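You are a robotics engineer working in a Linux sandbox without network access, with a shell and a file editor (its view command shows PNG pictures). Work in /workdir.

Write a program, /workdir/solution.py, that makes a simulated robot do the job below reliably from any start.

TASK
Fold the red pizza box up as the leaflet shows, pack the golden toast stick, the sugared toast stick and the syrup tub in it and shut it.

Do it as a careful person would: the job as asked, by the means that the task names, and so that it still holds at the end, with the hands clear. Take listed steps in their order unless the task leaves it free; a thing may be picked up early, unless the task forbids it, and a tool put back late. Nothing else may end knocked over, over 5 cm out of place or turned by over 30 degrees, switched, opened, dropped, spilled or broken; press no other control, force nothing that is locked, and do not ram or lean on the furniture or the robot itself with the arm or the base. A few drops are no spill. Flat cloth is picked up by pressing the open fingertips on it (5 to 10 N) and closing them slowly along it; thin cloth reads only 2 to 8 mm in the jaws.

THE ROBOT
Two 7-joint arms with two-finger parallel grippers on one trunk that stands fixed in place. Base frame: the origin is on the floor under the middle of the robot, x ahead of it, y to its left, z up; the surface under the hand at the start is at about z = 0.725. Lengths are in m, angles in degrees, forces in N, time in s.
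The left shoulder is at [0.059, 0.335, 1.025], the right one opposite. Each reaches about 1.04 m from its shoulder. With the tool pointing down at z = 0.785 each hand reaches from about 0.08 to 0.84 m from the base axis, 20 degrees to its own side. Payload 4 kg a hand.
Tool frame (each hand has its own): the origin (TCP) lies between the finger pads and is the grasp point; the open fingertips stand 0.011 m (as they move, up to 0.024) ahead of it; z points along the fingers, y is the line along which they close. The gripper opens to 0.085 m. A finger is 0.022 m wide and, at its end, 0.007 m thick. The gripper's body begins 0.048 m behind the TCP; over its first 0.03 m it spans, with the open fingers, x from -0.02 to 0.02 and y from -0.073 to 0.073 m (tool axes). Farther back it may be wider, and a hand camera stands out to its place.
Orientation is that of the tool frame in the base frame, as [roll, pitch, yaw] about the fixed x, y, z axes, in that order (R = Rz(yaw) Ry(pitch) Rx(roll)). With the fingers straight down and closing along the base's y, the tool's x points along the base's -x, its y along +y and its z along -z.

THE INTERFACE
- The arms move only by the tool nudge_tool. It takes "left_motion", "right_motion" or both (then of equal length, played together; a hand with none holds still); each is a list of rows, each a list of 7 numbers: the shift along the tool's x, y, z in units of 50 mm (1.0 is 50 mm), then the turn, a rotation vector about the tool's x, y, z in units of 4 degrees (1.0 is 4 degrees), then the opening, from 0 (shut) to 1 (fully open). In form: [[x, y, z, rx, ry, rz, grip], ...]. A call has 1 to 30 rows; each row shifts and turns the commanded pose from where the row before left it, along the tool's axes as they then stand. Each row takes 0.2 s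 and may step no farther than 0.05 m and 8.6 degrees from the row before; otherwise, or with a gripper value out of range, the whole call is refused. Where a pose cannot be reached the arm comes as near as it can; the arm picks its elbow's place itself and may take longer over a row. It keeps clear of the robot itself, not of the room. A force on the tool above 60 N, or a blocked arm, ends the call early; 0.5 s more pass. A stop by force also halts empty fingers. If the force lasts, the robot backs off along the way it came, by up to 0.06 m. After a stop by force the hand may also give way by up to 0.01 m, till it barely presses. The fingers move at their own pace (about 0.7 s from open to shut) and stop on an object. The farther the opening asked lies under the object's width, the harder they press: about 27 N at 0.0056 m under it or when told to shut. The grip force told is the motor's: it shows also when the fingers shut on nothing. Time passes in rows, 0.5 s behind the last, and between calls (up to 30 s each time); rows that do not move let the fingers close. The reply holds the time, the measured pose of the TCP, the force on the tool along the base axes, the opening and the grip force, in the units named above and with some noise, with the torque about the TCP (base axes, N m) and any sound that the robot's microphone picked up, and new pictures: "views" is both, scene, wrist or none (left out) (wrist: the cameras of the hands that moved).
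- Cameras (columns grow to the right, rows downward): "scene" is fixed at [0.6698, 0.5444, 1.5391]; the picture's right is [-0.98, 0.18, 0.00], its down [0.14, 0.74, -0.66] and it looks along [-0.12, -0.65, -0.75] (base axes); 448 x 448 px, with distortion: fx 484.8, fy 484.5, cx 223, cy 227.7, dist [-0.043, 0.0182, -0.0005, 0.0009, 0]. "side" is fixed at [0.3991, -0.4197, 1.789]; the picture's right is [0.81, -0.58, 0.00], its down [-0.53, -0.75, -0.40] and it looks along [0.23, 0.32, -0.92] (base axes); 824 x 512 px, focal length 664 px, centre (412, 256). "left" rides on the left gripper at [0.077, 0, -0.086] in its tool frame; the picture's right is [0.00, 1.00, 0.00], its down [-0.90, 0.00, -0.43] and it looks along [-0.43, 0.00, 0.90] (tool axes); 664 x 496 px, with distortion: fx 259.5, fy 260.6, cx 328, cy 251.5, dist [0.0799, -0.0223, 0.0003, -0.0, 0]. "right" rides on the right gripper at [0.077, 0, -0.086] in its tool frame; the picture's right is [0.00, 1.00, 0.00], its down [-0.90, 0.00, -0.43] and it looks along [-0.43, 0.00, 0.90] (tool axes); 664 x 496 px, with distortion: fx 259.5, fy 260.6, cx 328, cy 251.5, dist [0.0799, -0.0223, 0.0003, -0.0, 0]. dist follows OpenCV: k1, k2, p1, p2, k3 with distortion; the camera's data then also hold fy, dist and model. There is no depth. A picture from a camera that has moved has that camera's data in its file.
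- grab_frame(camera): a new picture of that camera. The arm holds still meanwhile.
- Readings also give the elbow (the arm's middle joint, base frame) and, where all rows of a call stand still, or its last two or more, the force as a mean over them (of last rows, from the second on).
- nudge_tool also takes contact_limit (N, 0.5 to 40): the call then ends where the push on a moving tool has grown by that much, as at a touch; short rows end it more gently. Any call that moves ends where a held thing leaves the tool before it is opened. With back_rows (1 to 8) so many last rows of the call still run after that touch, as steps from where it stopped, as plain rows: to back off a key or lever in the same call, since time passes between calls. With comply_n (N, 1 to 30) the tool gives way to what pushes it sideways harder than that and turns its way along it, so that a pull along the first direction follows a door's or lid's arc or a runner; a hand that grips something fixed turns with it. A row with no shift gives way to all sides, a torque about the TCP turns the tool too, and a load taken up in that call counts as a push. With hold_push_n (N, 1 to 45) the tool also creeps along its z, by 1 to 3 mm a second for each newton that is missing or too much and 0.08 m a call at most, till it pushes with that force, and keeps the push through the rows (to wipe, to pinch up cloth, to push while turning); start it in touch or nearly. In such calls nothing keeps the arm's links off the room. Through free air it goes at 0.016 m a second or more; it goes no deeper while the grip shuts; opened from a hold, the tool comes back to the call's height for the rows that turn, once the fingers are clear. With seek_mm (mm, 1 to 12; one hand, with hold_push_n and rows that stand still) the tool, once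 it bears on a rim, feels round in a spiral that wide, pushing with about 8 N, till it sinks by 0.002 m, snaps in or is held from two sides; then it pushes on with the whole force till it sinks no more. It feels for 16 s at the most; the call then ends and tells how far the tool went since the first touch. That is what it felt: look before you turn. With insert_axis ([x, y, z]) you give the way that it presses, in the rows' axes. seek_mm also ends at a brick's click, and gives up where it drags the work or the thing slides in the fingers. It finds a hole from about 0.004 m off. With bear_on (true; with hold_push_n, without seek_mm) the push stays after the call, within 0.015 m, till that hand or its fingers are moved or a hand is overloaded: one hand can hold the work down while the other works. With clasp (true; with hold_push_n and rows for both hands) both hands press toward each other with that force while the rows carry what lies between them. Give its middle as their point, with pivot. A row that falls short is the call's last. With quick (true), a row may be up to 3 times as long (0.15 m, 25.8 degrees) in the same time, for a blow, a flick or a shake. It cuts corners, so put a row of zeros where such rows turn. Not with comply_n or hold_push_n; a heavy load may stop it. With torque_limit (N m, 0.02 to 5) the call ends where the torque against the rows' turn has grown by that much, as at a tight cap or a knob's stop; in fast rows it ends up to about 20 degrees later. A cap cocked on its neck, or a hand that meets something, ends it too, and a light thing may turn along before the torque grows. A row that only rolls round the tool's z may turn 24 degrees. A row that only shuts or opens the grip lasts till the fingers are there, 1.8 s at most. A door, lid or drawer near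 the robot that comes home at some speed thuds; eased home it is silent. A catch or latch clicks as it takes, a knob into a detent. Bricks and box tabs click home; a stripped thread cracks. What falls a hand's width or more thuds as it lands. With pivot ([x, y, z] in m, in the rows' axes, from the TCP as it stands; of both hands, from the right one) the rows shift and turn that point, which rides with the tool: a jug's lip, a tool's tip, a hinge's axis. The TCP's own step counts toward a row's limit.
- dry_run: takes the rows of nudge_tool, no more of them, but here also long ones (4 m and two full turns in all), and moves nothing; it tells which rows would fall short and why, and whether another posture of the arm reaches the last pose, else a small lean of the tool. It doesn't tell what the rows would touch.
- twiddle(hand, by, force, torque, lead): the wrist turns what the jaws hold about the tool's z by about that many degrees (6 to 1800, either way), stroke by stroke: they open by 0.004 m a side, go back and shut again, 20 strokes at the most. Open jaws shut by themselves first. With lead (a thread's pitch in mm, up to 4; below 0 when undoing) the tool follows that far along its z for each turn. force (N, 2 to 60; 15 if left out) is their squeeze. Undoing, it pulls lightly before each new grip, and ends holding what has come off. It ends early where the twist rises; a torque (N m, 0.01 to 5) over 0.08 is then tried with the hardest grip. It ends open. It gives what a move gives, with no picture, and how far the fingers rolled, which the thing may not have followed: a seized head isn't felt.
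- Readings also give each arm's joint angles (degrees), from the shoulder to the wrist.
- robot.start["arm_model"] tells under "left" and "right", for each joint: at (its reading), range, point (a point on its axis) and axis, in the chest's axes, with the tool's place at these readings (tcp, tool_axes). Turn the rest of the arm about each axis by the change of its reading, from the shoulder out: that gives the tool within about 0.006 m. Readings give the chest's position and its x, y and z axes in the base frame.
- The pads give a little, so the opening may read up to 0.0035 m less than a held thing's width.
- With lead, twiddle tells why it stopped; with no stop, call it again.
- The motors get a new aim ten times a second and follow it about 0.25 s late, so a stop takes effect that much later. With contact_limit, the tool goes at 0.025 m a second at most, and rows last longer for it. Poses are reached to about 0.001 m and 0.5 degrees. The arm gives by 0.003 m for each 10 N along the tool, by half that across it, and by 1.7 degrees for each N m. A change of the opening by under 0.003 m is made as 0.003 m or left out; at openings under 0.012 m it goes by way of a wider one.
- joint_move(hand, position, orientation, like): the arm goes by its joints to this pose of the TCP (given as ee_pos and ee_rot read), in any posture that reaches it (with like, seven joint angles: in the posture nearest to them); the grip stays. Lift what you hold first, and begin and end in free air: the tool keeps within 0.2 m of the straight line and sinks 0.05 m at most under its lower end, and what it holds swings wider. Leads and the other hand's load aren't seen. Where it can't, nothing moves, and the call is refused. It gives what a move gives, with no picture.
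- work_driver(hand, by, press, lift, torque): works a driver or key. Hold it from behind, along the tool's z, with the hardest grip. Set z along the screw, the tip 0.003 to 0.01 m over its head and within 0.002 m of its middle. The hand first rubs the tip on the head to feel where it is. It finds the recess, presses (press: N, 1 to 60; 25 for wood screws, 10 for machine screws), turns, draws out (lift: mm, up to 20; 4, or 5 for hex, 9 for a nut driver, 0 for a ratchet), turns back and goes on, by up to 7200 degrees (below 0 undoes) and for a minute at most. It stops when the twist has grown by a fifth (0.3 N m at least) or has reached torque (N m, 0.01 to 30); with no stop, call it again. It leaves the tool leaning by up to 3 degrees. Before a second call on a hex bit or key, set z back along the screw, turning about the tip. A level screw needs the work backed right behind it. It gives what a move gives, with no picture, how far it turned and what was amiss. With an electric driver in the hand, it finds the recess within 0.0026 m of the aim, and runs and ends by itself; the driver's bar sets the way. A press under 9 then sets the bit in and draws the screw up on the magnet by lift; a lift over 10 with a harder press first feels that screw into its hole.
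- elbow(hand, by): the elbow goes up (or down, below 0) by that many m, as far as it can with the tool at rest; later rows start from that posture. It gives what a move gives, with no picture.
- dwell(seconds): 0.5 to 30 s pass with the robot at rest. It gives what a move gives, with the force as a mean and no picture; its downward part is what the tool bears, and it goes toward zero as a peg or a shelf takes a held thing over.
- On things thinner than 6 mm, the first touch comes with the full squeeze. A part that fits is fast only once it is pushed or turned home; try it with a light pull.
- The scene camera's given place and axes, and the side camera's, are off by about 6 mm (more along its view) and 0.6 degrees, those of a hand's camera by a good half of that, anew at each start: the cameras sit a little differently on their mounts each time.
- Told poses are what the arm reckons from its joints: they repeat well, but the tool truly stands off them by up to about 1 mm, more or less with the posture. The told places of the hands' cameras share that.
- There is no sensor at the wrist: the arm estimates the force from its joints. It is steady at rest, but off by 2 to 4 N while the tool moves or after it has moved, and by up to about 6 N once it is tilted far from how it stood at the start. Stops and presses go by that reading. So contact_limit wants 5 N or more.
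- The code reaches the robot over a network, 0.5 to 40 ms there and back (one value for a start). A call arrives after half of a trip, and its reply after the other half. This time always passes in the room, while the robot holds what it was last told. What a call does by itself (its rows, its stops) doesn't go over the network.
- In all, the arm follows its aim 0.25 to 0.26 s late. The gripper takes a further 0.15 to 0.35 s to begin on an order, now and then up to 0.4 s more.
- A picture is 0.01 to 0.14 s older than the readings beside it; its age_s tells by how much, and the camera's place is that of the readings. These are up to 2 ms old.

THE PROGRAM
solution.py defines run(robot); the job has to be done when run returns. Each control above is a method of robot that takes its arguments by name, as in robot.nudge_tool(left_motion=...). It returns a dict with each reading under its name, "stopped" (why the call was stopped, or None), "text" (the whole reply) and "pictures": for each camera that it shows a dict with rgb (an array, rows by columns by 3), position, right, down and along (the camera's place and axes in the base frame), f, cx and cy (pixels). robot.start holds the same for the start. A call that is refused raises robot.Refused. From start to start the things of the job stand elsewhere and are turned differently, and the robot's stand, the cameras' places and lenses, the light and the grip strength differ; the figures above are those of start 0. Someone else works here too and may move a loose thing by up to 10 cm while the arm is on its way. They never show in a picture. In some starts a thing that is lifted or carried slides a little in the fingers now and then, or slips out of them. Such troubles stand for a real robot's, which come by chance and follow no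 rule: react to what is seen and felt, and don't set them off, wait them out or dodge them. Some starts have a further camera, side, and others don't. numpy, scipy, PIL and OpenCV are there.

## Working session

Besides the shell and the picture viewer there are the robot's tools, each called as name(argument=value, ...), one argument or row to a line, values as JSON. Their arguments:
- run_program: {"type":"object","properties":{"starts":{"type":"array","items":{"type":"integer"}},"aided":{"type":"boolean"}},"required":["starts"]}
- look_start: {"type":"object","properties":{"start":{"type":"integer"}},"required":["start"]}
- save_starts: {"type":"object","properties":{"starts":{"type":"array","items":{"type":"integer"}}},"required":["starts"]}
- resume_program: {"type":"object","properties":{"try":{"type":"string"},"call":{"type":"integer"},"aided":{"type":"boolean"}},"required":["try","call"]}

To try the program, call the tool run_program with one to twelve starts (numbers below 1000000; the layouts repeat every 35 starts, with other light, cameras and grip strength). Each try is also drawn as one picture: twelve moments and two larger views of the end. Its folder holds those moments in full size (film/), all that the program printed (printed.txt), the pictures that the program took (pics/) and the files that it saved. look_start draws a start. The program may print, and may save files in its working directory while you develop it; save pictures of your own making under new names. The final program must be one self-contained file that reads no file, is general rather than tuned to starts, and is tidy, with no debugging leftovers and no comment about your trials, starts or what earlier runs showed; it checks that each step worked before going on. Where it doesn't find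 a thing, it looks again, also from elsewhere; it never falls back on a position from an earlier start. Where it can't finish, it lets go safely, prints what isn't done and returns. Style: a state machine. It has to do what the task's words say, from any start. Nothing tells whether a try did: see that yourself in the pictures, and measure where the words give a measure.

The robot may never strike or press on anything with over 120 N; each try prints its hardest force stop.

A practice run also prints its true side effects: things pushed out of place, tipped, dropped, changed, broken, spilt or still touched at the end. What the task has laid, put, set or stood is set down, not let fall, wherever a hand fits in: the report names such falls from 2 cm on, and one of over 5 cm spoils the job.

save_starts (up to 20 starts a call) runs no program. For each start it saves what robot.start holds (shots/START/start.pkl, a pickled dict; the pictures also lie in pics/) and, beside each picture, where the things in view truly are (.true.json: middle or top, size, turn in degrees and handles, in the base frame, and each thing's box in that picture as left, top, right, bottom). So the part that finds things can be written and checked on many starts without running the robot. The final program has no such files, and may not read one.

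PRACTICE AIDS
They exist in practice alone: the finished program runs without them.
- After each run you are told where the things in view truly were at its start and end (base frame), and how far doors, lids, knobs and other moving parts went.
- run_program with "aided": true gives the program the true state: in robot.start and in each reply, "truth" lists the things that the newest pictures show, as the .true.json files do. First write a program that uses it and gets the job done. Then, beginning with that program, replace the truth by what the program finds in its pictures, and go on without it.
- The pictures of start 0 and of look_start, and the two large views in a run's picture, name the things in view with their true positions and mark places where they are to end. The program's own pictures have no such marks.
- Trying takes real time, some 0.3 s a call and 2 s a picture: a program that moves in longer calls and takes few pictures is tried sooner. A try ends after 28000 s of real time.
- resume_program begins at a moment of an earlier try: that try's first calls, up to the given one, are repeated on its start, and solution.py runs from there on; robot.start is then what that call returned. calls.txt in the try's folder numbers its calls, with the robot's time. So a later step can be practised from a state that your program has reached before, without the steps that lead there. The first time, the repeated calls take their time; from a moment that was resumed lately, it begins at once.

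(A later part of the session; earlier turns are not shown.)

run_program(
  starts=[31,6,2,22,7,8],
  aided=true,
)

```text
start 31: the program ran to its end; ended at 718 s after 374 calls; force stops 0; side effects: none; picture: runs/050_start31/film.png
truly, at the start (base frame, m): red pizza box middle [0.661, -0.166, 0.726], turned -175.0 degrees; golden toast stick middle [0.671, 0.149, 0.743], turned -79.0 degrees; red pizza box inside top [0.662, -0.168, 0.728], turned -175.0 degrees; sugared toast stick middle [0.73, 0.157, 0.743], turned -88.0 degrees; syrup tub middle [0.795, 0.165, 0.747], turned -83.0 degrees; purple straw middle [0.67, 0.3, 0.8], turned 0.0 degrees; yellow straw middle [0.72, 0.3, 0.8], turned 0.0 degrees; red pizza box right side middle [0.56, -0.175, 0.726], turned to -0.0 degrees (shut 90.0, open 0.0); red pizza box right back ear middle [0.569, -0.281, 0.726], turned to 0.0 degrees (shut 90.0, open 0.0); purple straw cap middle [0.655, 0.37, 0.735], turned -90.0 degrees; green straw middle [0.77, 0.3, 0.8], turned 0.0 degrees; straw holder middle [0.72, 0.3, 0.741], turned 0.0 degrees; red pizza box right front ear middle [0.551, -0.068, 0.726], turned to -0.0 degrees (shut 90.0, open 0.0); serving slate middle [0.735, 0.157, 0.729], turned -83.0 degrees; red pizza box right lid wing middle [0.588, -0.386, 0.726], turned to 0.0 degrees (shut 90.0, open 0.0); red pizza box back wall middle [0.67, -0.273, 0.726], turned to -0.0 degrees (shut 90.0, open 0.0)
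truly, at the end (base frame, m): red pizza box middle [0.513, -0.068, 0.726], turned 179.0 degrees; golden toast stick middle [0.557, -0.07, 0.738], turned -93.0 degrees; red pizza box inside top [0.513, -0.07, 0.728], turned 179.0 degrees; sugared toast stick middle [0.513, -0.066, 0.738], turned -92.0 degrees; syrup tub middle [0.474, -0.07, 0.742], turned 8.0 degrees; red pizza box lid middle [0.512, -0.075, 0.778], turned to 92.1 degrees (shut 90.0, open 0.0); red pizza box right lid wing middle [0.443, -0.07, 0.758], turned to 96.7 degrees (shut 90.0, open 0.0); red pizza box wall top middle [0.515, 0.01, 0.778], turned to 88.8 degrees (shut 90.0, open 0.0); red pizza box right side middle [0.436, -0.066, 0.752], turned to 89.2 degrees (shut 90.0, open 0.0); red pizza box lid flap middle [0.514, 0.002, 0.758], turned to 87.5 degrees (shut 90.0, open 0.0); red pizza box right back ear middle [0.462, -0.145, 0.752], turned to 89.5 degrees (shut 90.0, open 0.0); red pizza box right front ear middle [0.467, 0.011, 0.752], turned to 89.6 degrees (shut 90.0, open 0.0); red pizza box back wall middle [0.511, -0.151, 0.752], turned to 87.5 degrees (shut 90.0, open 0.0); red pizza box inner wall middle [0.514, 0.007, 0.752], turned to 90.4 degrees (shut 90.0, open 0.0); red pizza box front wall middle [0.515, 0.014, 0.752], turned to 89.4 degrees (shut 90.0, open 0.0); red pizza box left lid wing middle [0.584, -0.074, 0.758], turned to 91.3 degrees (shut 90.0, open 0.0)
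truly, parts that move: red pizza box right side turns from 90 (shut) to 0 (open) degrees: -0 at the start, -0 to 145.8 on the way, 89.2 at the end; red pizza box right back ear turns from 90 (shut) to 0 (open) degrees: 0 at the start, -26.5 to 157 on the way, 89.5 at the end; red pizza box right front ear turns from 90 (shut) to 0 (open) degrees: -0 at the start, -26.6 to 155.9 on the way, 89.6 at the end; red pizza box right lid wing turns from 90 (shut) to 0 (open) degrees: 0 at the start, 0 to 165.7 on the way, 96.7 at the end; red pizza box back wall turns from 90 (shut) to 0 (open) degrees: -0 at the start, -2.1 to 90.5 on the way, 87.5 at the end; red pizza box front wall turns from 90 (shut) to 0 (open) degrees: -0 at the start, -0 to 90.6 on the way, 89.4 at the end; red pizza box left side turns from 90 (shut) to 0 (open) degrees: -0 at the start, -0 to 140.2 on the way, 89.6 at the end; red pizza box left back ear turns from 90 (shut) to 0 (open) degrees: 0 at the start, -11.6 to 151.4 on the way, 89.4 at the end
DONE None

start 6: the program ran to its end; ended at 757 s after 390 calls; force stops 0; side effects: none; picture: runs/050_start6/film.png
truly, at the start (base frame, m): red pizza box middle [0.552, -0.169, 0.726], turned 74.0 degrees; golden toast stick middle [0.611, 0.033, 0.743], turned -60.0 degrees; red pizza box inside top [0.55, -0.168, 0.728], turned 74.0 degrees; sugared toast stick middle [0.665, 0.06, 0.743], turned -69.0 degrees; syrup tub middle [0.723, 0.089, 0.747], turned -64.0 degrees; purple straw middle [0.62, 0.3, 0.8], turned 0.0 degrees; red pizza box left side middle [0.523, -0.267, 0.726], turned to -0.0 degrees (shut 90.0, open 0.0); red pizza box left back ear middle [0.421, -0.237, 0.726], turned to 0.0 degrees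 (shut 90.0, open 0.0); yellow straw middle [0.67, 0.3, 0.8], turned 0.0 degrees; red pizza box back wall middle [0.448, -0.139, 0.726], turned to -0.0 degrees (shut 90.0, open 0.0); serving slate middle [0.669, 0.062, 0.729], turned -64.0 degrees; red pizza box left front ear middle [0.627, -0.296, 0.726], turned to -0.0 degrees (shut 90.0, open 0.0); green straw middle [0.72, 0.3, 0.8], turned 0.0 degrees; red pizza box right back ear middle [0.477, -0.041, 0.726], turned to 0.0 degrees (shut 90.0, open 0.0); red pizza box front wall middle [0.655, -0.198, 0.726], turned to -0.0 degrees (shut 90.0, open 0.0); red pizza box left lid wing middle [0.322, -0.198, 0.726], turned to 0.0 degrees (shut 90.0, open 0.0)
truly, at the end (base frame, m): red pizza box middle [0.512, -0.13, 0.726], turned 179.0 degrees; golden toast stick middle [0.56, -0.125, 0.738], turned -90.0 degrees; red pizza box inside top [0.512, -0.132, 0.728], turned 179.0 degrees; sugared toast stick middle [0.516, -0.13, 0.738], turned -91.0 degrees; syrup tub middle [0.473, -0.13, 0.742], turned 25.0 degrees; red pizza box lid middle [0.512, -0.137, 0.777], turned to 92.9 degrees (shut 90.0, open 0.0); red pizza box right lid wing middle [0.442, -0.133, 0.757], turned to 97.0 degrees (shut 90.0, open 0.0); red pizza box wall top middle [0.513, -0.052, 0.778], turned to 88.8 degrees (shut 90.0, open 0.0); red pizza box right side middle [0.435, -0.129, 0.752], turned to 89.3 degrees (shut 90.0, open 0.0); red pizza box right back ear middle [0.462, -0.208, 0.752], turned to 89.4 degrees (shut 90.0, open 0.0); red pizza box lid flap middle [0.513, -0.06, 0.755], turned to 86.8 degrees (shut 90.0, open 0.0); red pizza box right front ear middle [0.466, -0.051, 0.752], turned to 89.6 degrees (shut 90.0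, open 0.0); red pizza box back wall middle [0.51, -0.213, 0.752], turned to 87.6 degrees (shut 90.0, open 0.0); red pizza box inner wall middle [0.513, -0.055, 0.752], turned to 90.4 degrees (shut 90.0, open 0.0); red pizza box front wall middle [0.513, -0.048, 0.752], turned to 89.4 degrees (shut 90.0, open 0.0); red pizza box left lid wing middle [0.583, -0.136, 0.757], turned to 91.2 degrees (shut 90.0, open 0.0)
truly, parts that move: red pizza box left side turns from 90 (shut) to 0 (open) degrees: -0 at the start, -0 to 145.2 on the way, 89.5 at the end; red pizza box left back ear turns from 90 (shut) to 0 (open) degrees: 0 at the start, -24.8 to 147.9 on the way, 89.4 at the end; red pizza box back wall turns from 90 (shut) to 0 (open) degrees: -0 at the start, -1.3 to 90.6 on the way, 87.6 at the end; red pizza box left front ear turns from 90 (shut) to 0 (open) degrees: -0 at the start, -24.8 to 151.3 on the way, 89.6 at the end; red pizza box right back ear turns from 90 (shut) to 0 (open) degrees: 0 at the start, -25.1 to 161.3 on the way, 89.4 at the end; red pizza box front wall turns from 90 (shut) to 0 (open) degrees: -0 at the start, -0 to 90.6 on the way, 89.4 at the end; red pizza box left lid wing turns from 90 (shut) to 0 (open) degrees: 0 at the start, 0 to 164.3 on the way, 91.2 at the end; red pizza box lid turns from 90 (shut) to 0 (open) degrees: -0 at the start, -1.8 to 92.9 on the way, 92.9 at the end
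DONE None

start 2: the program ran to its end; ended at 535 s after 265 calls; force stops 1, the hardest at 63 N; side effects: none; picture: runs/050_start2/film.png
truly, at the start (base frame, m): red pizza box middle [0.667, -0.121, 0.726], turned 147.0 degrees; golden toast stick middle [0.572, 0.108, 0.743], turned -68.0 degrees; red pizza box inside top [0.666, -0.123, 0.728], turned 147.0 degrees; sugared toast stick middle [0.629, 0.127, 0.743], turned -77.0 degrees; syrup tub middle [0.691, 0.147, 0.747], turned -72.0 degrees; purple straw middle [0.62, 0.3, 0.8], turned 0.0 degrees; yellow straw middle [0.67, 0.3, 0.8], turned 0.0 degrees; red pizza box right back ear middle [0.523, -0.156, 0.726], turned to 0.0 degrees (shut 90.0, open 0.0); red pizza box back wall middle [0.609, -0.212, 0.726], turned to -0.0 degrees (shut 90.0, open 0.0); red pizza box right lid wing middle [0.474, -0.251, 0.726], turned to 0.0 degrees (shut 90.0, open 0.0); red pizza box right side middle [0.581, -0.066, 0.726], turned to -0.0 degrees (shut 90.0, open 0.0); green straw middle [0.72, 0.3, 0.8], turned 0.0 degrees; red pizza box lid middle [0.553, -0.297, 0.726], turned to 0.0 degrees (shut 90.0, open 0.0); purple straw cap middle [0.605, 0.37, 0.735], turned -90.0 degrees; straw holder middle [0.67, 0.3, 0.741], turned 0.0 degrees; serving slate middle [0.634, 0.128, 0.729], turned -72.0 degrees
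truly, at the end (base frame, m): red pizza box middle [0.513, -0.169, 0.726], turned -173.0 degrees; golden toast stick middle [0.572, 0.108, 0.743], turned -68.0 degrees; red pizza box inside top [0.513, -0.171, 0.728], turned -173.0 degrees; sugared toast stick middle [0.629, 0.127, 0.743], turned -77.0 degrees; syrup tub middle [0.691, 0.147, 0.747], turned -72.0 degrees; red pizza box right back ear middle [0.472, -0.252, 0.755], turned to 92.4 degrees (shut 90.0, open 0.0); red pizza box right side middle [0.434, -0.179, 0.752], turned to 83.7 degrees (shut 90.0, open 0.0); red pizza box inner wall middle [0.501, -0.071, 0.791], turned to 71.3 degrees (shut 90.0, open 0.0); red pizza box left back ear middle [0.574, -0.244, 0.755], turned to 83.4 degrees (shut 90.0, open 0.0); purple straw middle [0.62, 0.3, 0.8], turned 0.0 degrees; red pizza box right front ear middle [0.454, -0.097, 0.755], turned to 88.9 degrees (shut 90.0, open 0.0); red pizza box back wall middle [0.526, -0.275, 0.726], turned to 0.0 degrees (shut 90.0, open 0.0); red pizza box wall top middle [0.499, -0.055, 0.77], turned to 9.6 degrees (shut 90.0, open 0.0); red pizza box left side middle [0.592, -0.159, 0.752], turned to 83.2 degrees (shut 90.0, open 0.0); red pizza box front wall middle [0.501, -0.072, 0.747], turned to 52.5 degrees (shut 90.0, open 0.0); red pizza box left front ear middle [0.554, -0.084, 0.755], turned to 87.3 degrees (shut 90.0, open 0.0)
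truly, parts that move: red pizza box right back ear turns from 90 (shut) to 0 (open) degrees: 0 at the start, -20.3 to 162.2 on the way, 92.4 at the end; red pizza box back wall turns from 90 (shut) to 0 (open) degrees: -0 at the start, -1.3 to 0.2 on the way, 0 at the end; red pizza box right lid wing turns from 90 (shut) to 0 (open) degrees: 0 at the start, 0 to 0.4 on the way, 0.4 at the end; red pizza box right side turns from 90 (shut) to 0 (open) degrees: -0 at the start, -0 to 143.6 on the way, 83.7 at the end; red pizza box lid turns from 90 (shut) to 0 (open) degrees: 0 at the start, -0.4 to 0.1 on the way, -0.1 at the end; red pizza box lid flap turns from 90 (shut) to 0 (open) degrees: 0 at the start, 0 to 0 on the way, 0 at the end; red pizza box left back ear turns from 90 (shut) to 0 (open) degrees: 0 at the start, -17.8 to 147.2 on the way, 83.4 at the end; red pizza box left side turns from 90 (shut) to 0 (open) degrees: -0 at the start, -0 to 142.7 on the way, 83.2 at the end
['folding the box', 'packing the golden toast stick', 'packing the sugared toast stick', 'packing the syrup tub', 'shutting the box']

start 22: the program ran to its end; ended at 706 s after 372 calls; force stops 0; side effects: none; picture: runs/050_start22/film.png
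truly, at the start (base frame, m): red pizza box middle [0.661, -0.177, 0.726], turned 158.0 degrees; golden toast stick middle [0.487, 0.059, 0.743], turned 40.0 degrees; red pizza box inside top [0.661, -0.178, 0.728], turned 158.0 degrees; sugared toast stick middle [0.451, 0.107, 0.743], turned 31.0 degrees; syrup tub middle [0.413, 0.159, 0.747], turned 36.0 degrees; serving slate middle [0.448, 0.111, 0.729], turned 36.0 degrees; purple straw middle [0.62, 0.35, 0.8], turned 0.0 degrees; yellow straw middle [0.67, 0.35, 0.8], turned 0.0 degrees; green straw middle [0.72, 0.35, 0.8], turned 0.0 degrees; red pizza box right back ear middle [0.527, -0.238, 0.726], turned to 0.0 degrees (shut 90.0, open 0.0); red pizza box right lid wing middle [0.497, -0.34, 0.726], turned to 0.0 degrees (shut 90.0, open 0.0); straw holder middle [0.67, 0.35, 0.741], turned 0.0 degrees; red pizza box right front ear middle [0.607, -0.039, 0.726], turned to -0.0 degrees (shut 90.0, open 0.0); red pizza box back wall middle [0.621, -0.276, 0.726], turned to -0.0 degrees (shut 90.0, open 0.0); red pizza box lid middle [0.583, -0.371, 0.726], turned to 0.0 degrees (shut 90.0, open 0.0); purple straw cap middle [0.605, 0.42, 0.735], turned -90.0 degrees
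truly, at the end (base frame, m): red pizza box middle [0.513, -0.136, 0.726], turned 179.0 degrees; golden toast stick middle [0.559, -0.139, 0.738], turned 88.0 degrees; red pizza box inside top [0.513, -0.137, 0.728], turned 179.0 degrees; sugared toast stick middle [0.515, -0.135, 0.738], turned 89.0 degrees; syrup tub middle [0.472, -0.136, 0.742], turned 126.0 degrees; red pizza box lid middle [0.513, -0.142, 0.778], turned to 90.9 degrees (shut 90.0, open 0.0); red pizza box right lid wing middle [0.443, -0.137, 0.758], turned to 95.7 degrees (shut 90.0, open 0.0); red pizza box wall top middle [0.514, -0.057, 0.778], turned to 88.1 degrees (shut 90.0, open 0.0); serving slate middle [0.448, 0.111, 0.729], turned 36.0 degrees; red pizza box right side middle [0.436, -0.134, 0.752], turned to 89.2 degrees (shut 90.0, open 0.0); red pizza box right back ear middle [0.463, -0.213, 0.752], turned to 89.5 degrees (shut 90.0, open 0.0); red pizza box lid flap middle [0.514, -0.065, 0.757], turned to 89.0 degrees (shut 90.0, open 0.0); red pizza box back wall middle [0.511, -0.218, 0.752], turned to 88.9 degrees (shut 90.0, open 0.0); red pizza box right front ear middle [0.467, -0.056, 0.752], turned to 89.6 degrees (shut 90.0, open 0.0); red pizza box inner wall middle [0.514, -0.061, 0.753], turned to 91.1 degrees (shut 90.0, open 0.0); red pizza box front wall middle [0.514, -0.054, 0.752], turned to 89.4 degrees (shut 90.0, open 0.0)
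truly, parts that move: red pizza box right back ear turns from 90 (shut) to 0 (open) degrees: 0 at the start, -24.7 to 159.1 on the way, 89.5 at the end; red pizza box right lid wing turns from 90 (shut) to 0 (open) degrees: 0 at the start, 0 to 164 on the way, 95.7 at the end; red pizza box right front ear turns from 90 (shut) to 0 (open) degrees: -0 at the start, -24.7 to 151.3 on the way, 89.6 at the end; red pizza box back wall turns from 90 (shut) to 0 (open) degrees: -0 at the start, -1.2 to 90.9 on the way, 88.9 at the end; red pizza box lid turns from 90 (shut) to 0 (open) degrees: 0 at the start, -5.7 to 90.9 on the way, 90.9 at the end; red pizza box right side turns from 90 (shut) to 0 (open) degrees: -0 at the start, -0 to 145.2 on the way, 89.2 at the end; red pizza box left back ear turns from 90 (shut) to 0 (open) degrees: 0 at the start, -11.9 to 150.6 on the way, 89.5 at the end; red pizza box left side turns from 90 (shut) to 0 (open) degrees: -0 at the start, -0 to 140.4 on the way, 89.5 at the end
DONE None

start 7: the program ran to its end; ended at 712 s after 371 calls; force stops 0; side effects: none; picture: runs/050_start7/film.png
truly, at the start (base frame, m): red pizza box middle [0.57, -0.15, 0.726], turned 143.0 degrees; golden toast stick middle [0.547, 0.172, 0.743], turned -75.0 degrees; red pizza box inside top [0.569, -0.151, 0.728], turned 143.0 degrees; sugared toast stick middle [0.606, 0.183, 0.743], turned -84.0 degrees; syrup tub middle [0.67, 0.195, 0.747], turned -79.0 degrees; purple straw middle [0.67, 0.35, 0.8], turned 0.0 degrees; serving slate middle [0.611, 0.184, 0.729], turned -79.0 degrees; yellow straw middle [0.72, 0.35, 0.8], turned 0.0 degrees; red pizza box right back ear middle [0.424, -0.175, 0.726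], turned to 0.0 degrees (shut 90.0, open 0.0); red pizza box right side middle [0.488, -0.089, 0.726], turned to -0.0 degrees (shut 90.0, open 0.0); red pizza box back wall middle [0.506, -0.236, 0.726], turned to -0.0 degrees (shut 90.0, open 0.0); red pizza box right lid wing middle [0.37, -0.266, 0.726], turned to 0.0 degrees (shut 90.0, open 0.0); green straw middle [0.77, 0.35, 0.8], turned 0.0 degrees; purple straw cap middle [0.655, 0.42, 0.735], turned -90.0 degrees; straw holder middle [0.72, 0.35, 0.741], turned 0.0 degrees; red pizza box lid middle [0.445, -0.318, 0.726], turned to 0.0 degrees (shut 90.0, open 0.0)
truly, at the end (base frame, m): red pizza box middle [0.51, -0.066, 0.726], turned 179.0 degrees; golden toast stick middle [0.557, -0.069, 0.738], turned -93.0 degrees; red pizza box inside top [0.51, -0.067, 0.728], turned 179.0 degrees; sugared toast stick middle [0.514, -0.064, 0.738], turned -91.0 degrees; syrup tub middle [0.473, -0.067, 0.742], turned 9.0 degrees; red pizza box lid middle [0.51, -0.071, 0.777], turned to 91.1 degrees (shut 90.0, open 0.0); red pizza box right lid wing middle [0.44, -0.067, 0.758], turned to 96.5 degrees (shut 90.0, open 0.0); red pizza box wall top middle [0.512, 0.013, 0.778], turned to 88.8 degrees (shut 90.0, open 0.0); red pizza box right side middle [0.433, -0.064, 0.752], turned to 89.2 degrees (shut 90.0, open 0.0); red pizza box right back ear middle [0.46, -0.143, 0.752], turned to 89.5 degrees (shut 90.0, open 0.0); red pizza box lid flap middle [0.512, 0.005, 0.756], turned to 88.9 degrees (shut 90.0, open 0.0); red pizza box back wall middle [0.508, -0.148, 0.752], turned to 89.1 degrees (shut 90.0, open 0.0); red pizza box right front ear middle [0.464, 0.014, 0.752], turned to 89.6 degrees (shut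 90.0, open 0.0); red pizza box inner wall middle [0.512, 0.009, 0.752], turned to 90.4 degrees (shut 90.0, open 0.0); red pizza box front wall middle [0.512, 0.016, 0.752], turned to 89.4 degrees (shut 90.0, open 0.0); red pizza box left lid wing middle [0.582, -0.07, 0.758], turned to 91.2 degrees (shut 90.0, open 0.0)
truly, parts that move: red pizza box right back ear turns from 90 (shut) to 0 (open) degrees: 0 at the start, -20.6 to 161.7 on the way, 89.5 at the end; red pizza box right side turns from 90 (shut) to 0 (open) degrees: -0 at the start, -0 to 143.7 on the way, 89.2 at the end; red pizza box back wall turns from 90 (shut) to 0 (open) degrees: -0 at the start, -1.6 to 90.6 on the way, 89.1 at the end; red pizza box right lid wing turns from 90 (shut) to 0 (open) degrees: 0 at the start, 0 to 165.1 on the way, 96.5 at the end; red pizza box lid turns from 90 (shut) to 0 (open) degrees: 0 at the start, -0.7 to 91.1 on the way, 91.1 at the end; red pizza box right front ear turns from 90 (shut) to 0 (open) degrees: -0 at the start, -20.7 to 158.1 on the way, 89.6 at the end; red pizza box left back ear turns from 90 (shut) to 0 (open) degrees: 0 at the start, -18.3 to 147.9 on the way, 89.5 at the end; red pizza box left lid wing turns from 90 (shut) to 0 (open) degrees: 0 at the start, 0 to 163.7 on the way, 91.2 at the end
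DONE None

start 8: the program ran to its end; ended at 714 s after 373 calls; force stops 0; side effects: none; picture: runs/050_start8/film.png
truly, at the start (base frame, m): red pizza box middle [0.648, -0.164, 0.726], turned 168.0 degrees; golden toast stick middle [0.728, 0.124, 0.743], turned 97.0 degrees; red pizza box inside top [0.648, -0.165, 0.728], turned 168.0 degrees; sugared toast stick middle [0.668, 0.121, 0.743], turned 88.0 degrees; syrup tub middle [0.603, 0.117, 0.747], turned 93.0 degrees; purple straw middle [0.62, 0.25, 0.8], turned 0.0 degrees; yellow straw middle [0.67, 0.25, 0.8], turned 0.0 degrees; green straw middle [0.72, 0.25, 0.8], turned 0.0 degrees; serving slate middle [0.663, 0.121, 0.729], turned 93.0 degrees; straw holder middle [0.67, 0.25, 0.741], turned 0.0 degrees; purple straw cap middle [0.605, 0.32, 0.735], turned -90.0 degrees; red pizza box right front ear middle [0.57, -0.038, 0.726], turned to -0.0 degrees (shut 90.0, open 0.0); green straw cap middle [0.67, 0.32, 0.735], turned -90.0 degrees; red pizza box inner wall middle [0.681, -0.003, 0.726], turned to 0.0 degrees (shut 90.0, open 0.0); red pizza box right back ear middle [0.526, -0.248, 0.726], turned to 0.0 degrees (shut 90.0, open 0.0); red pizza box wall top middle [0.675, -0.03, 0.726], turned to -0.0 degrees (shut 90.0, open 0.0)
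truly, at the end (base frame, m): red pizza box middle [0.512, -0.063, 0.726], turned 178.0 degrees; golden toast stick middle [0.559, -0.066, 0.738], turned 87.0 degrees; red pizza box inside top [0.511, -0.065, 0.728], turned 178.0 degrees; sugared toast stick middle [0.516, -0.063, 0.738], turned 88.0 degrees; syrup tub middle [0.475, -0.064, 0.742], turned -179.0 degrees; red pizza box lid middle [0.511, -0.07, 0.778], turned to 91.5 degrees (shut 90.0, open 0.0); red pizza box right lid wing middle [0.441, -0.064, 0.758], turned to 95.8 degrees (shut 90.0, open 0.0); red pizza box wall top middle [0.515, 0.015, 0.778], turned to 88.0 degrees (shut 90.0, open 0.0); red pizza box right side middle [0.435, -0.06, 0.752], turned to 89.2 degrees (shut 90.0, open 0.0); red pizza box right back ear middle [0.46, -0.14, 0.752], turned to 89.5 degrees (shut 90.0, open 0.0); red pizza box lid flap middle [0.514, 0.007, 0.758], turned to 88.2 degrees (shut 90.0, open 0.0); purple straw middle [0.62, 0.25, 0.8], turned 0.0 degrees; red pizza box back wall middle [0.508, -0.146, 0.752], turned to 88.1 degrees (shut 90.0, open 0.0); red pizza box right front ear middle [0.467, 0.017, 0.752], turned to 89.6 degrees (shut 90.0, open 0.0); red pizza box inner wall middle [0.514, 0.011, 0.753], turned to 91.2 degrees (shut 90.0, open 0.0); red pizza box front wall middle [0.515, 0.018, 0.752], turned to 89.4 degrees (shut 90.0, open 0.0)
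truly, parts that move: red pizza box right front ear turns from 90 (shut) to 0 (open) degrees: -0 at the start, -21.8 to 156.3 on the way, 89.6 at the end; red pizza box inner wall turns from 90 (shut) to 0 (open) degrees: 0 at the start, 0 to 124 on the way, 91.2 at the end; red pizza box right back ear turns from 90 (shut) to 0 (open) degrees: 0 at the start, -21.8 to 159.7 on the way, 89.5 at the end; red pizza box wall top turns from 90 (shut) to 0 (open) degrees: -0 at the start, -0 to 90.1 on the way, 88 at the end; red pizza box right side turns from 90 (shut) to 0 (open) degrees: -0 at the start, -0 to 144.1 on the way, 89.2 at the end; red pizza box right lid wing turns from 90 (shut) to 0 (open) degrees: 0 at the start, 0 to 164 on the way, 95.8 at the end; red pizza box back wall turns from 90 (shut) to 0 (open) degrees: -0 at the start, -1.2 to 90.5 on the way, 88.1 at the end; red pizza box lid turns from 90 (shut) to 0 (open) degrees: 0 at the start, -0.8 to 91.5 on the way, 91.5 at the end
DONE None
```

```bash
cd /workdir; dev/s 050_start31 050_start6 050_start22 050_start7 050_start8 | cut -c1-190;  grep -h CAL runs/050_start2/log.txt; sed 's/  */ /g; s/\[ /[/g; s/; the commanded pose.*//; s/-0 /0 /g' runs/050_start2/log.txt | grep -v "rise<\|station<" | sed -n '/== raise_front/,$p' | cut -c1-210 | sed 's/LS=.*//' | head -60
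```

```text
--- 050_start31
 surve@0 calib@9
     CAL [(215, 3), (251, 3), (296, 3)] [[4.5, -1.3, 6.6, 0.4, 0.2, 0.1], [2.1, -1.9, 7.5, 0.2, 0.1, 0.0]]
 sides@22 sides@58 sides@93 ears@98 ears@114 ears@133 front@137
     SEE 157 left ok (156, 0) at 518 -141 182.4 err 4.7 1.8 0.4 FW=-0(0) IW=9(17) 2.0s
 front@160 front@164
     SEE 168 left ok (217, 9) at 513 -137 182.3 err 0.2 6.0 0.3 0.4s
 tray@182 lid@187 lid@222 lid@247 lid@272 back@277
     ARM 291 154
 back@292 pack@297 pack@316 pack@336 pack@355 shut@355 shut@370
     SEE 374 right ok (209, 0) at 514 -73 178.8 err 0.8 -4.6 -0.2 BW=92(88) L=86(92) LF=88(88) 2.5s
     DONE None
--- 050_start6
 surve@0 calib@9
     CAL [(202, 1), (196, 2), (221, 2)] [[-1.4, 4.0, 2.9, -0.3, -0.1, -0.1], [-1.1, 5.4, -5.5, -0.1, -0.0, -0.0]]
 sides@22
     SEE 37 right ok (196, 20) at 530 -326 69.6 err -0.5 -1.4 -0.4 LS=51(0) RS=7(0) 1.9s
     SEE 41 right ok (147, 55) at 531 -325 70.1 err 0.6 0.3 0.1 0.6s
 sides@45 sides@68 sides@104 ears@109 ears@125 ears@144 front@148 front@171 front@175 tray@194 lid@199 lid@233 lid@258 lid@284 back@289
     ARM 302 175
 back@303 pack@308
     SNAG pack: stopped in row 12 (left hand): the held thing left the tool
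 pack@324 pack@332 pack@352 pack@371 shut@371 shut@386
     DONE None
--- 050_start22
 surve@0 calib@9
     CAL [(240, 3), (213, 3), (244, 1)] [[2.4, -3.1, 3.2, 0.1, -0.1, 0.1], [3.2, 2.9, 1.2, 0.1, 0.1, -0.0]]
 sides@22 sides@58 sides@93 ears@98 ears@114 ears@133 front@137 front@159 front@163 tray@181 lid@186 lid@221 lid@246 lid@271 back@276 back@290 pack@295 pack@314 pack@334 pack@353 shut@353 sh
     DONE None
--- 050_start7
 surve@0 calib@9
     CAL [(236, 4), (214, 2), (220, 1)] [[0.9, 1.2, 2.7, -0.4, 0.2, 0.0], [-0.7, -0.7, -5.0, -0.1, 0.1, 0.1]]
 sides@22 sides@56 sides@92 ears@97 ears@113 ears@132 front@136 front@158 front@162 tray@180 lid@185 lid@220 lid@244 lid@269 back@274
     ARM 288 162
 back@289 pack@294 pack@313 pack@333 pack@352 shut@352 shut@367
     SEE 371 right ok (192, 0) at 509 -67 178.5 err -0.7 -1.1 -0.5 BW=91(89) L=88(91) LF=69(89) 2.5s
     DONE None
--- 050_start8
 surve@0 calib@9
     CAL [(252, 2), (209, 2), (277, 2)] [[-1.3, -0.5, -1.9, 0.4, 0.0, 0.2], [2.9, 0.9, 6.7, 0.0, 0.2, -0.0]]
 sides@22 sides@56 sides@92 ears@97 ears@113 ears@132 front@136 front@157 front@161 tray@180 lid@185 lid@220 lid@245 lid@271 back@276
     ARM 290 154
 back@291 pack@296 pack@315 pack@335 pack@354 shut@354 shut@369
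     DONE None
  CAL [(230, 10), (210, 2), (222, 6)] [[3.0, 4.3, 2.9, -0.2, -0.1, 0.0], [1.7, 2.9, -4.7, 0.3, 0.2, 0.0]]
== raise_front @ 138 t=282
 SEE 142 right ok (229, 9) at 513 -209 183.1 err -0.7 0.0 0.1 FW=-2(0) IW=2(-0) 1.7s
 SEE 146 left ok (164, 2) at 516 -210 183.0 err 2.1 -1.3 0.0 0.4s
 [147] 301s press<pin r [0 30 6] e[0 0 12] F[8 0 28] w0/25 || 514 -209 183 
 SEE 149 left ok (165, 1) at 516 -210 183.1 err 2.3 -1.4 0.1 0.4s
 [150] 304s pry<raise_front l [0 -206 0] e[0 0 2] F[-1 -1 4] w0/26 || 514 -208 183 
 [151] 306s pry<raise_front l [0 -201 0] e[0 -10 1] F[1 -15 8] w0/25 | r [0 29 6] e[0 6 12] F[9 8 28] w0/25 || 514 -209 183 
 [152] 308s pry<raise_front l [-1 -174 35] e[-1 -2 2] F[-2 -2 3] w0/25 || 515 -209 183 FW=3 WT=13 IW=47 
 [153] 310s pry<raise_front l [0 -211 28] e[0 1 -0] F[0 0 1] w0/26 | r [-1 30 6] e[-1 0 12] F[5 0 27] w0/25 || 515 -209 183 WT=1 IW=20 
 [154] 311s pry<raise_front l [4 -130 129] e[0 0 -1] F[0 0 1] w0/27 || 515 -209 183 WT=1 IW=20 
 SEE 156 left ok (151, 2) at 518 -212 183.0 err 3.4 -2.9 0.0 FW=0(0) IW=8(20) 2.0s
 [157] 317s raise_front<_run_states l [-1 -199 3] e[-1 -3 0] F[0 -6 2] w0/25 || 515 -209 183 IW=21 
 [158] 320s raise_front<_run_states l [0 -68 85] e[0 1 1] F[-1 -1 3] w0/25 || 516 -209 183 FW=90 WT=10 IW=37 
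 [159] 321s raise_front<_run_states l [-1 -168 130] e[-1 0 -0] F[0 0 1] w0/26 || 516 -209 183 FW=42 WT=1 IW=20 
== raise_front @ 159 t=321
 SEE 163 right ok (229, 8) at 515 -210 183.0 err 0.1 -0.9 0.0 FW=40(42) IW=19(20) 2.0s
== roll_front @ 163 t=329
 SEE 167 left ok (236, 33) at 519 -213 182.9 err 3.9 -4.0 -0.1 0.7s
 [168] 341s press<pin r [0 30 6] e[0 0 9] F[6 1 21] w0/26 || 515 -209 183 FW=42 WT=1 IW=20 
 [169] 345s roll_front<_run_states l [41 -63 58] e[-1 -2 3] F[2 -5 7] w43/2 || 516 -209 183 FW=93 WT=23 IW=55 
 [170] 346s roll_front<_run_states l [41 -63 48] e[-1 0 4] F[2 -2 9] w43/3 || 516 -209 183 FW=93 WT=24 IW=70 
 [171] 346s roll_front<_run_states l [41 -63 48] e[-1 1 12] F[3 -4 20] w43/11 || 516 -209 183 FW=93 WT=23 IW=72 
 [172] 348s roll_front<_run_states l [41 -63 49] e[-1 3 20] F[5 -8 31] w40/33 || 516 -209 183 FW=93 WT=17 IW=79 
 [173] 349s roll_front<_run_states l [40 -64 50] e[-1 6 27] F[5 -6 36] w40/29 || 516 -210 183 FW=93 WT=17 IW=80 
 [174] 350s roll_front<_run_states l [40 -64 51] e[-1 9 31] F[5 -4 42] w39/28 || 516 -210 183 FW=93 WT=17 IW=81 
 [175] 352s latch<roll_front l [41 -65 52] e[-1 12 35] F[5 -2 45] w38/33 || 516 -210 183 FW=92 WT=13 IW=87 
 [176] 355s latch<roll_front r [-51 -76 67] e[1 0 1] F[1 0 1] w0/21 || 516 -210 183 FW=92 WT=10 IW=92 
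 [177] 356s latch<roll_front r [-52 -77 60] e[0 -1 14] F[5 2 24] w0/21 || 516 -210 183 FW=92 WT=9 IW=94 
 [178] 357s latch<roll_front r [-52 -77 60] e[0 -1 19] F[8 4 32] w0/21 || 516 -210 183 FW=91 WT=9 IW=96 
 !! 179 ['stopped in row 4 (left hand): the force on the tool passed its limit at 63 N (the readings are from after the stop)
 [179] 359s latch<roll_front l [39 -66 52] e[0 0 0] F[2 -3 8] w31/7 || 519 -212 184 FW=91 WT=13 IW=94 
SNAG roll_front: stopped in row 4 (left hand): the force on the tool passed its limit at 63 N (the readings are from after the stop)
 [180] 361s release<let_go l [40 -66 55] e[0 0 1] F[0 0 3] w45/0 | r [-54 -78 61] e[-1 -2 0] F[0 -2 6] w0/20 || 524 -218 187 FW=91 WT=18 IW=86 
 [181] 363s withdraw<let_go l [64 -130 196] e[0 0 -4] F[0 0 2] w45/0 | r [-85 -3 198] e[0 0 -2] F[-1 -2 1] w0/21 || 521 -222 189 FW=52 WT=9 IW=55 
== roll_front @ 184 t=375
 SEE 188 left ok (191, 24) at 525 -227 188.7 err 4.5 -4.7 -0.3 0.6s
SNAG roll_front: the box has been moved
 [189] 384s release<let_go l [26 -223 123] e[0 0 0] F[1 0 1] w42/0 | r [8 15 99] e[0 0 -0] F[2 0 1] w0/21 || 521 -222 189 FW=52 WT=9 IW=55 
 [190] 386s withdraw<let_go l [13 -317 217] e[-1 -1 0] F[2 1 1] w42/0 | r [21 109 201] e[0 0 1] F[0 -2 0] w0/21 || 521 -222 189 WT=9 IW=55 
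== roll_front @ 193 t=398
 SEE 197 left ok (177, 34) at 524 -226 189.1 err 2.9 -3.8 0.1 0.7s
 [198] 407s press<pin r [0 29 6] e[0 -1 9] F[6 1 20] w0/25 || 521 -222 189 FW=52 WT=9 IW=55 
 [199] 410s roll_front<_run_states l [42 -60 60] e[0 1 4] F[2 -1 7] w43/1 || 522 -222 189 FW=72 WT=17 IW=94 
 [200] 411s roll_front<_run_states l [42 -62 48] e[0 1 3] F[1 0 6] w47/1 || 522 -222 189 FW=79 WT=18 IW=92 
 [201] 413s roll_front<_run_states l [42 -59 42] e[0 5 6] F[0 5 7] w44/4 || 522 -222 189 FW=79 WT=17 IW=97 
 [202] 414s roll_front<_run_states l [41 -58 39] e[-1 9 10] F[0 10 11] w39/7 || 522 -222 189 FW=79 WT=16 IW=100 
 [203] 416s roll_front<_run_states l [41 -57 36] e[-1 13 12] F[-5 16 12] w31/9 || 521 -220 189 FW=80 WT=14 IW=104 
 [204] 417s roll_front<_run_states l [40 -61 33] e[-1 13 13] F[-4 16 12] w24/17 || 520 -214 188 FW=81 WT=14 IW=108 
 [205] 419s latch<roll_front l [40 -64 31] e[-2 13 14] F[-5 19 13] w25/17 || 520 -212 188 FW=81 WT=14 IW=111 
 ARM 206 168
 [206] 421s latch<roll_front r [-53 -76 66] e[-1 0 0] F[0 0 2] w0/21 || 519 -205 188 tilt 1 FW=82 WT=16 IW=112 BW=-1 
 ARM 207 162
 [207] 423s latch<roll_front r [-52 -76 47] e[0 0 1] F[1 0 3] w0/21 || 519 -205 189 tilt 1 FW=82 WT=16 IW=113 BW=-1 
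 !! 208 ['stopped in row 1 (left hand): the held thing left the tool
 ARM 209 169
 [209] 426s latch<roll_front r [-53 -76 30] e[-1 0 -0] F[0 -1 2] w0/21 || 517 -186 188 FW=89 WT=18 IW=127 
 [210] 428s latch<roll_front l [41 -79 6] e[-1 -1 9] F[3 -5 19] w0/25 || 515 -174 187 FW=77 WT=14 IW=108 
 ARM 211 169
 [211] 429s latch<roll_front l [42 -80 15] e[0 -2 -2] F[-1 0 1] w14/0 || 514 -171 186 FW=68 WT=13 IW=102 
 ARM 212 169
```

```bash
cd /workdir; for r in 050_start31 050_start7 050_start8; do sed 's/  */ /g; s/\[ /[/g; s/; the commanded pose.*//; s/-0 /0 /g' runs/$r/log.txt | grep -v "rise<\|station<" | sed -n '/== roll_front/,/== check/p' | cut -c1-210 | sed 's/LS=.*//; s/<_run_states//' ; done; grep -E "^ \[(168|169|170|172|175)\]" runs/050_start2/log.txt | sed 's/.*||//'; grep -h -A1 "== roll_front" runs/04[5-9]*/log.txt runs/05*/log.txt | head -0; for d in runs/04[6-9]* runs/05*; do sed -n '/== roll_front/,/== check/p' $d/log.txt | grep SEE | head -1 | cut -c1-80; done; ls runs/050_start2/film
```

```text
== roll_front @ 164 t=331
 SEE 168 left ok (217, 9) at 513 -137 182.3 err 0.2 6.0 0.3 0.4s
 [169] 344s press<pin r [-1 30 6] e[-1 0 9] F[5 1 19] w0/29 || 513 -143 182 FW=40 WT=5 IW=18 
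 [170] 346s roll_front l [42 -60 58] e[0 1 2] F[-1 0 4] w43/1 || 514 -143 182 FW=91 WT=21 IW=59 
 [171] 348s roll_front l [42 -62 46] e[0 0 2] F[-2 -1 3] w43/1 || 514 -143 182 FW=88 WT=21 IW=83 
 [172] 348s roll_front l [42 -63 39] e[0 1 3] F[0 -1 4] w40/2 || 514 -143 182 FW=89 WT=18 IW=100 
 [173] 349s roll_front l [41 -63 37] e[0 4 8] F[1 1 10] w35/4 || 514 -143 182 FW=89 WT=20 IW=106 
 [174] 350s roll_front l [41 -62 35] e[0 8 11] F[1 6 14] w31/20 || 514 -143 182 FW=89 WT=21 IW=111 
 [175] 351s roll_front l [41 -65 34] e[-1 9 14] F[0 7 17] w26/32 || 514 -143 182 FW=89 WT=26 IW=115 
 [176] 353s latch<roll_front l [41 -72 26] e[0 6 9] F[0 3 12] w11/35 || 514 -143 182 FW=91 WT=51 IW=124 
 [177] 356s latch<roll_front r [-52 -77 66] e[0 -1 0] F[-1 -2 1] w0/28 || 514 -142 182 tilt 1 FW=90 WT=59 IW=121 BW=-1 
 [178] 358s latch<roll_front r [-52 -77 58] e[0 -1 12] F[4 1 20] w0/28 || 514 -142 182 tilt 1 FW=90 WT=60 IW=120 BW=-1 
 [179] 359s latch<roll_front r [-52 -77 58] e[0 -1 18] F[8 2 30] w0/28 || 514 -142 182 tilt 2 FW=90 WT=60 IW=119 BW=-1 
 !! 180 ['heard: click, click']
 [180] 360s latch<roll_front l [41 -74 21] e[-1 4 24] F[7 -7 38] w10/39 || 514 -142 182 tilt 1 FW=90 WT=89 IW=91 BW=-1 
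 [181] 362s latch<roll_front l [40 -74 23] e[-1 0 1] F[0 0 -1] w34/0 || 515 -142 182 tilt 2 FW=90 WT=91 IW=90 BW=-2 
 [182] 364s latch<roll_front l [40 -74 101] e[-1 0 1] F[0 -2 -2] w34/0 | r [-52 30 101] e[0 0 1] F[0 -1 0] w0/28 || 515 -142 182 FW=89 WT=89 IW=90 
== check_tray @ 182 t=364
== roll_front @ 162 t=325
 SEE 166 left ok (236, 28) at 516 -139 182.5 err 2.3 4.2 -0.5 0.3s
 [167] 337s press<pin r [-1 30 6] e[-1 0 9] F[3 3 19] w0/22 || 514 -143 183 FW=41 WT=2 IW=21 
 [168] 340s roll_front l [42 -61 58] e[0 0 2] F[0 -2 5] w43/0 || 514 -143 183 FW=91 WT=21 IW=59 
 [169] 341s roll_front l [42 -62 47] e[0 1 2] F[0 0 4] w43/1 || 514 -143 183 FW=90 WT=22 IW=80 
 [170] 342s roll_front l [42 -65 38] e[0 0 2] F[-1 1 4] w40/1 || 514 -143 183 FW=89 WT=21 IW=98 
 [171] 343s roll_front l [41 -65 34] e[0 2 5] F[2 1 8] w35/2 || 514 -143 183 FW=89 WT=21 IW=109 
 [172] 344s roll_front l [41 -64 33] e[0 6 9] F[-1 4 13] w30/9 || 514 -143 183 FW=89 WT=24 IW=112 
 [173] 346s roll_front l [41 -67 30] e[0 7 11] F[1 7 13] w24/22 || 514 -143 183 FW=90 WT=32 IW=116 
 [174] 348s latch<roll_front l [42 -74 24] e[0 3 7] F[0 5 9] w9/24 || 514 -142 183 FW=91 WT=56 IW=123 
 [175] 351s latch<roll_front r [-52 -76 66] e[0 0 -0] F[-3 -1 0] w0/26 || 514 -142 183 tilt 1 FW=90 WT=59 IW=121 BW=-1 
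 [176] 352s latch<roll_front r [-52 -77 57] e[0 -1 11] F[0 1 19] w0/25 || 514 -142 183 tilt 1 FW=90 WT=59 IW=120 BW=-1 
 [177] 353s latch<roll_front r [-53 -77 57] e[-1 -1 19] F[3 3 30] w0/26 || 514 -142 183 tilt 1 FW=90 WT=60 IW=119 BW=-1 
 !! 178 ['heard: click, click']
 [178] 354s latch<roll_front l [41 -75 20] e[-1 3 23] F[7 -6 38] w10/31 || 515 -142 183 tilt 1 FW=90 WT=90 IW=91 BW=-1 
 [179] 356s latch<roll_front l [41 -75 22] e[0 0 1] F[0 0 1] w34/0 || 515 -142 183 tilt 2 FW=90 WT=91 IW=90 BW=-2 
 [180] 358s latch<roll_front l [41 -75 101] e[0 0 1] F[0 0 2] w34/0 | r [-52 31 100] e[0 1 0] F[-2 -2 -3] w0/26 || 515 -142 183 FW=89 WT=89 IW=90 
== check_tray @ 180 t=358
== roll_front @ 161 t=327
 SEE 165 left ok (224, 12) at 516 -187 182.0 err 1.8 -2.7 0.0 0.4s
 [166] 339s press<pin r [0 30 6] e[1 0 9] F[2 3 22] w0/24 || 514 -184 182 FW=42 WT=1 IW=20 
 [167] 342s roll_front l [42 -63 59] e[0 -2 3] F[3 -7 7] w43/2 || 514 -184 182 FW=92 WT=24 IW=54 
 [168] 342s roll_front l [41 -63 47] e[-1 0 3] F[2 -5 6] w43/2 || 514 -184 182 FW=92 WT=24 IW=72 
 [169] 344s roll_front l [41 -65 42] e[-1 0 6] F[3 -6 11] w41/2 || 514 -184 182 FW=91 WT=19 IW=88 
 !! 170 ['stopped in row 2 (left hand): the held thing left the tool
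 [171] 346s roll_front l [41 -67 31] e[-1 0 2] F[2 -3 5] w36/2 || 514 -184 182 FW=90 WT=19 IW=110 
 [172] 348s roll_front l [41 -71 28] e[-1 0 4] F[2 -3 8] w30/12 || 514 -184 182 FW=90 WT=24 IW=117 
 [173] 349s roll_front l [41 -74 27] e[-1 1 7] F[3 -3 12] w23/23 || 514 -184 182 FW=90 WT=33 IW=119 
 [174] 351s latch<roll_front l [41 -80 22] e[-1 -2 5] F[3 -7 11] w10/26 || 514 -184 182 FW=91 WT=53 IW=124 
 [175] 354s latch<roll_front r [-52 -76 66] e[0 0 0] F[-1 2 2] w0/27 || 515 -187 182 FW=90 WT=59 IW=120 
 [176] 355s latch<roll_front r [-52 -77 57] e[0 -1 11] F[3 3 22] w0/26 || 515 -187 182 FW=90 WT=60 IW=120 BW=-1 
 [177] 356s latch<roll_front r [-52 -77 56] e[0 -1 16] F[5 4 31] w0/26 || 515 -187 182 tilt 1 FW=90 WT=60 IW=119 BW=-1 
 !! 178 ['heard: click, click']
 [178] 358s latch<roll_front l [40 -78 18] e[-2 0 21] F[6 -12 35] w10/24 || 516 -187 182 FW=90 WT=89 IW=92 
 [179] 360s latch<roll_front l [40 -78 19] e[0 0 0] F[0 -1 1] w35/0 || 516 -187 182 tilt 1 FW=90 WT=90 IW=90 BW=-1 
 [180] 361s latch<roll_front l [40 -78 100] e[0 0 0] F[1 -2 2] w35/0 | r [-52 30 100] e[0 0 0] F[-1 0 2] w0/26 || 516 -187 182 FW=89 WT=89 IW=90 
== check_tray @ 180 t=361
 515 -209 183 FW=42 WT=1 IW=20 LS=83 RS=84 LFE=87 RFE=90 LBE=84 RBE=93
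 516 -209 183 FW=93 WT=23 IW=55 LS=82 RS=83 LFE=118 RFE=122 LBE=84 RBE=93
 516 -209 183 FW=93 WT=24 IW=70 LS=82 RS=83 LFE=116 RFE=122 LBE=84 RBE=93
 516 -209 183 FW=93 WT=17 IW=79 LS=82 RS=83 LFE=115 RFE=124 LBE=84 RBE=93
 516 -210 183 FW=92 WT=13 IW=87 LS=84 RS=86 LFE=114 RFE=123 LBE=84 RBE=93
  SEE 169 left ok (168, 19) at 514 -145 181.4 err -2.2 -3.1 0.4  0.2s
  SEE 168 left ok (220, 27) at 515 -255 181.9 err 0.3 -3.8 -0.1  0.2s
  SEE 166 left ok (217, 14) at 516 -254 181.9 err -1.4 -2.0 -0.1  0.3s
  SEE 168 left ok (177, 12) at 511 -143 181.5 err -2.6 -0.0 0.5  0.3s
  SEE 168 left ok (185, 16) at 516 -154 182.7 err -0.5 2.4 -0.3  0.3s
  SEE 179 left ok (199, 10) at 512 -147 181.8 err -2.2 -0.6 -0.2  0.4s
  SEE 166 left ok (207, 11) at 515 -254 183.0 err -0.3 -2.5 -0.0  0.4s
  SEE 168 left ok (206, 70) at 513 -256 181.8 err -3.9 1.2 -0.2  0.8s
  SEE 167 left ok (212, 17) at 517 -139 182.8 err 1.7 5.4 -0.2  0.4s
  SEE 167 left ok (236, 33) at 519 -213 182.9 err 3.9 -4.0 -0.1  0.7s
  SEE 167 left ok (186, 23) at 514 -257 181.8 err -3.9 -0.2 -0.2  0.5s
  SEE 168 left ok (217, 9) at 513 -137 182.3 err 0.2 6.0 0.3  0.4s
  SEE 179 left ok (194, 24) at 514 -269 182.2 err -0.8 1.8 0.2  0.5s
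  SEE 166 left ok (236, 28) at 516 -139 182.5 err 2.3 4.2 -0.5  0.3s
  SEE 165 left ok (224, 12) at 516 -187 182.0 err 1.8 -2.7 0.0  0.4s
00_0s.png
01_24s.png
02_51s.png
03_79s.png
04_104s.png
05_139s.png
06_177s.png
07_229s.png
08_288s.png
09_357s.png
10_451s.png
11_535s.png
```

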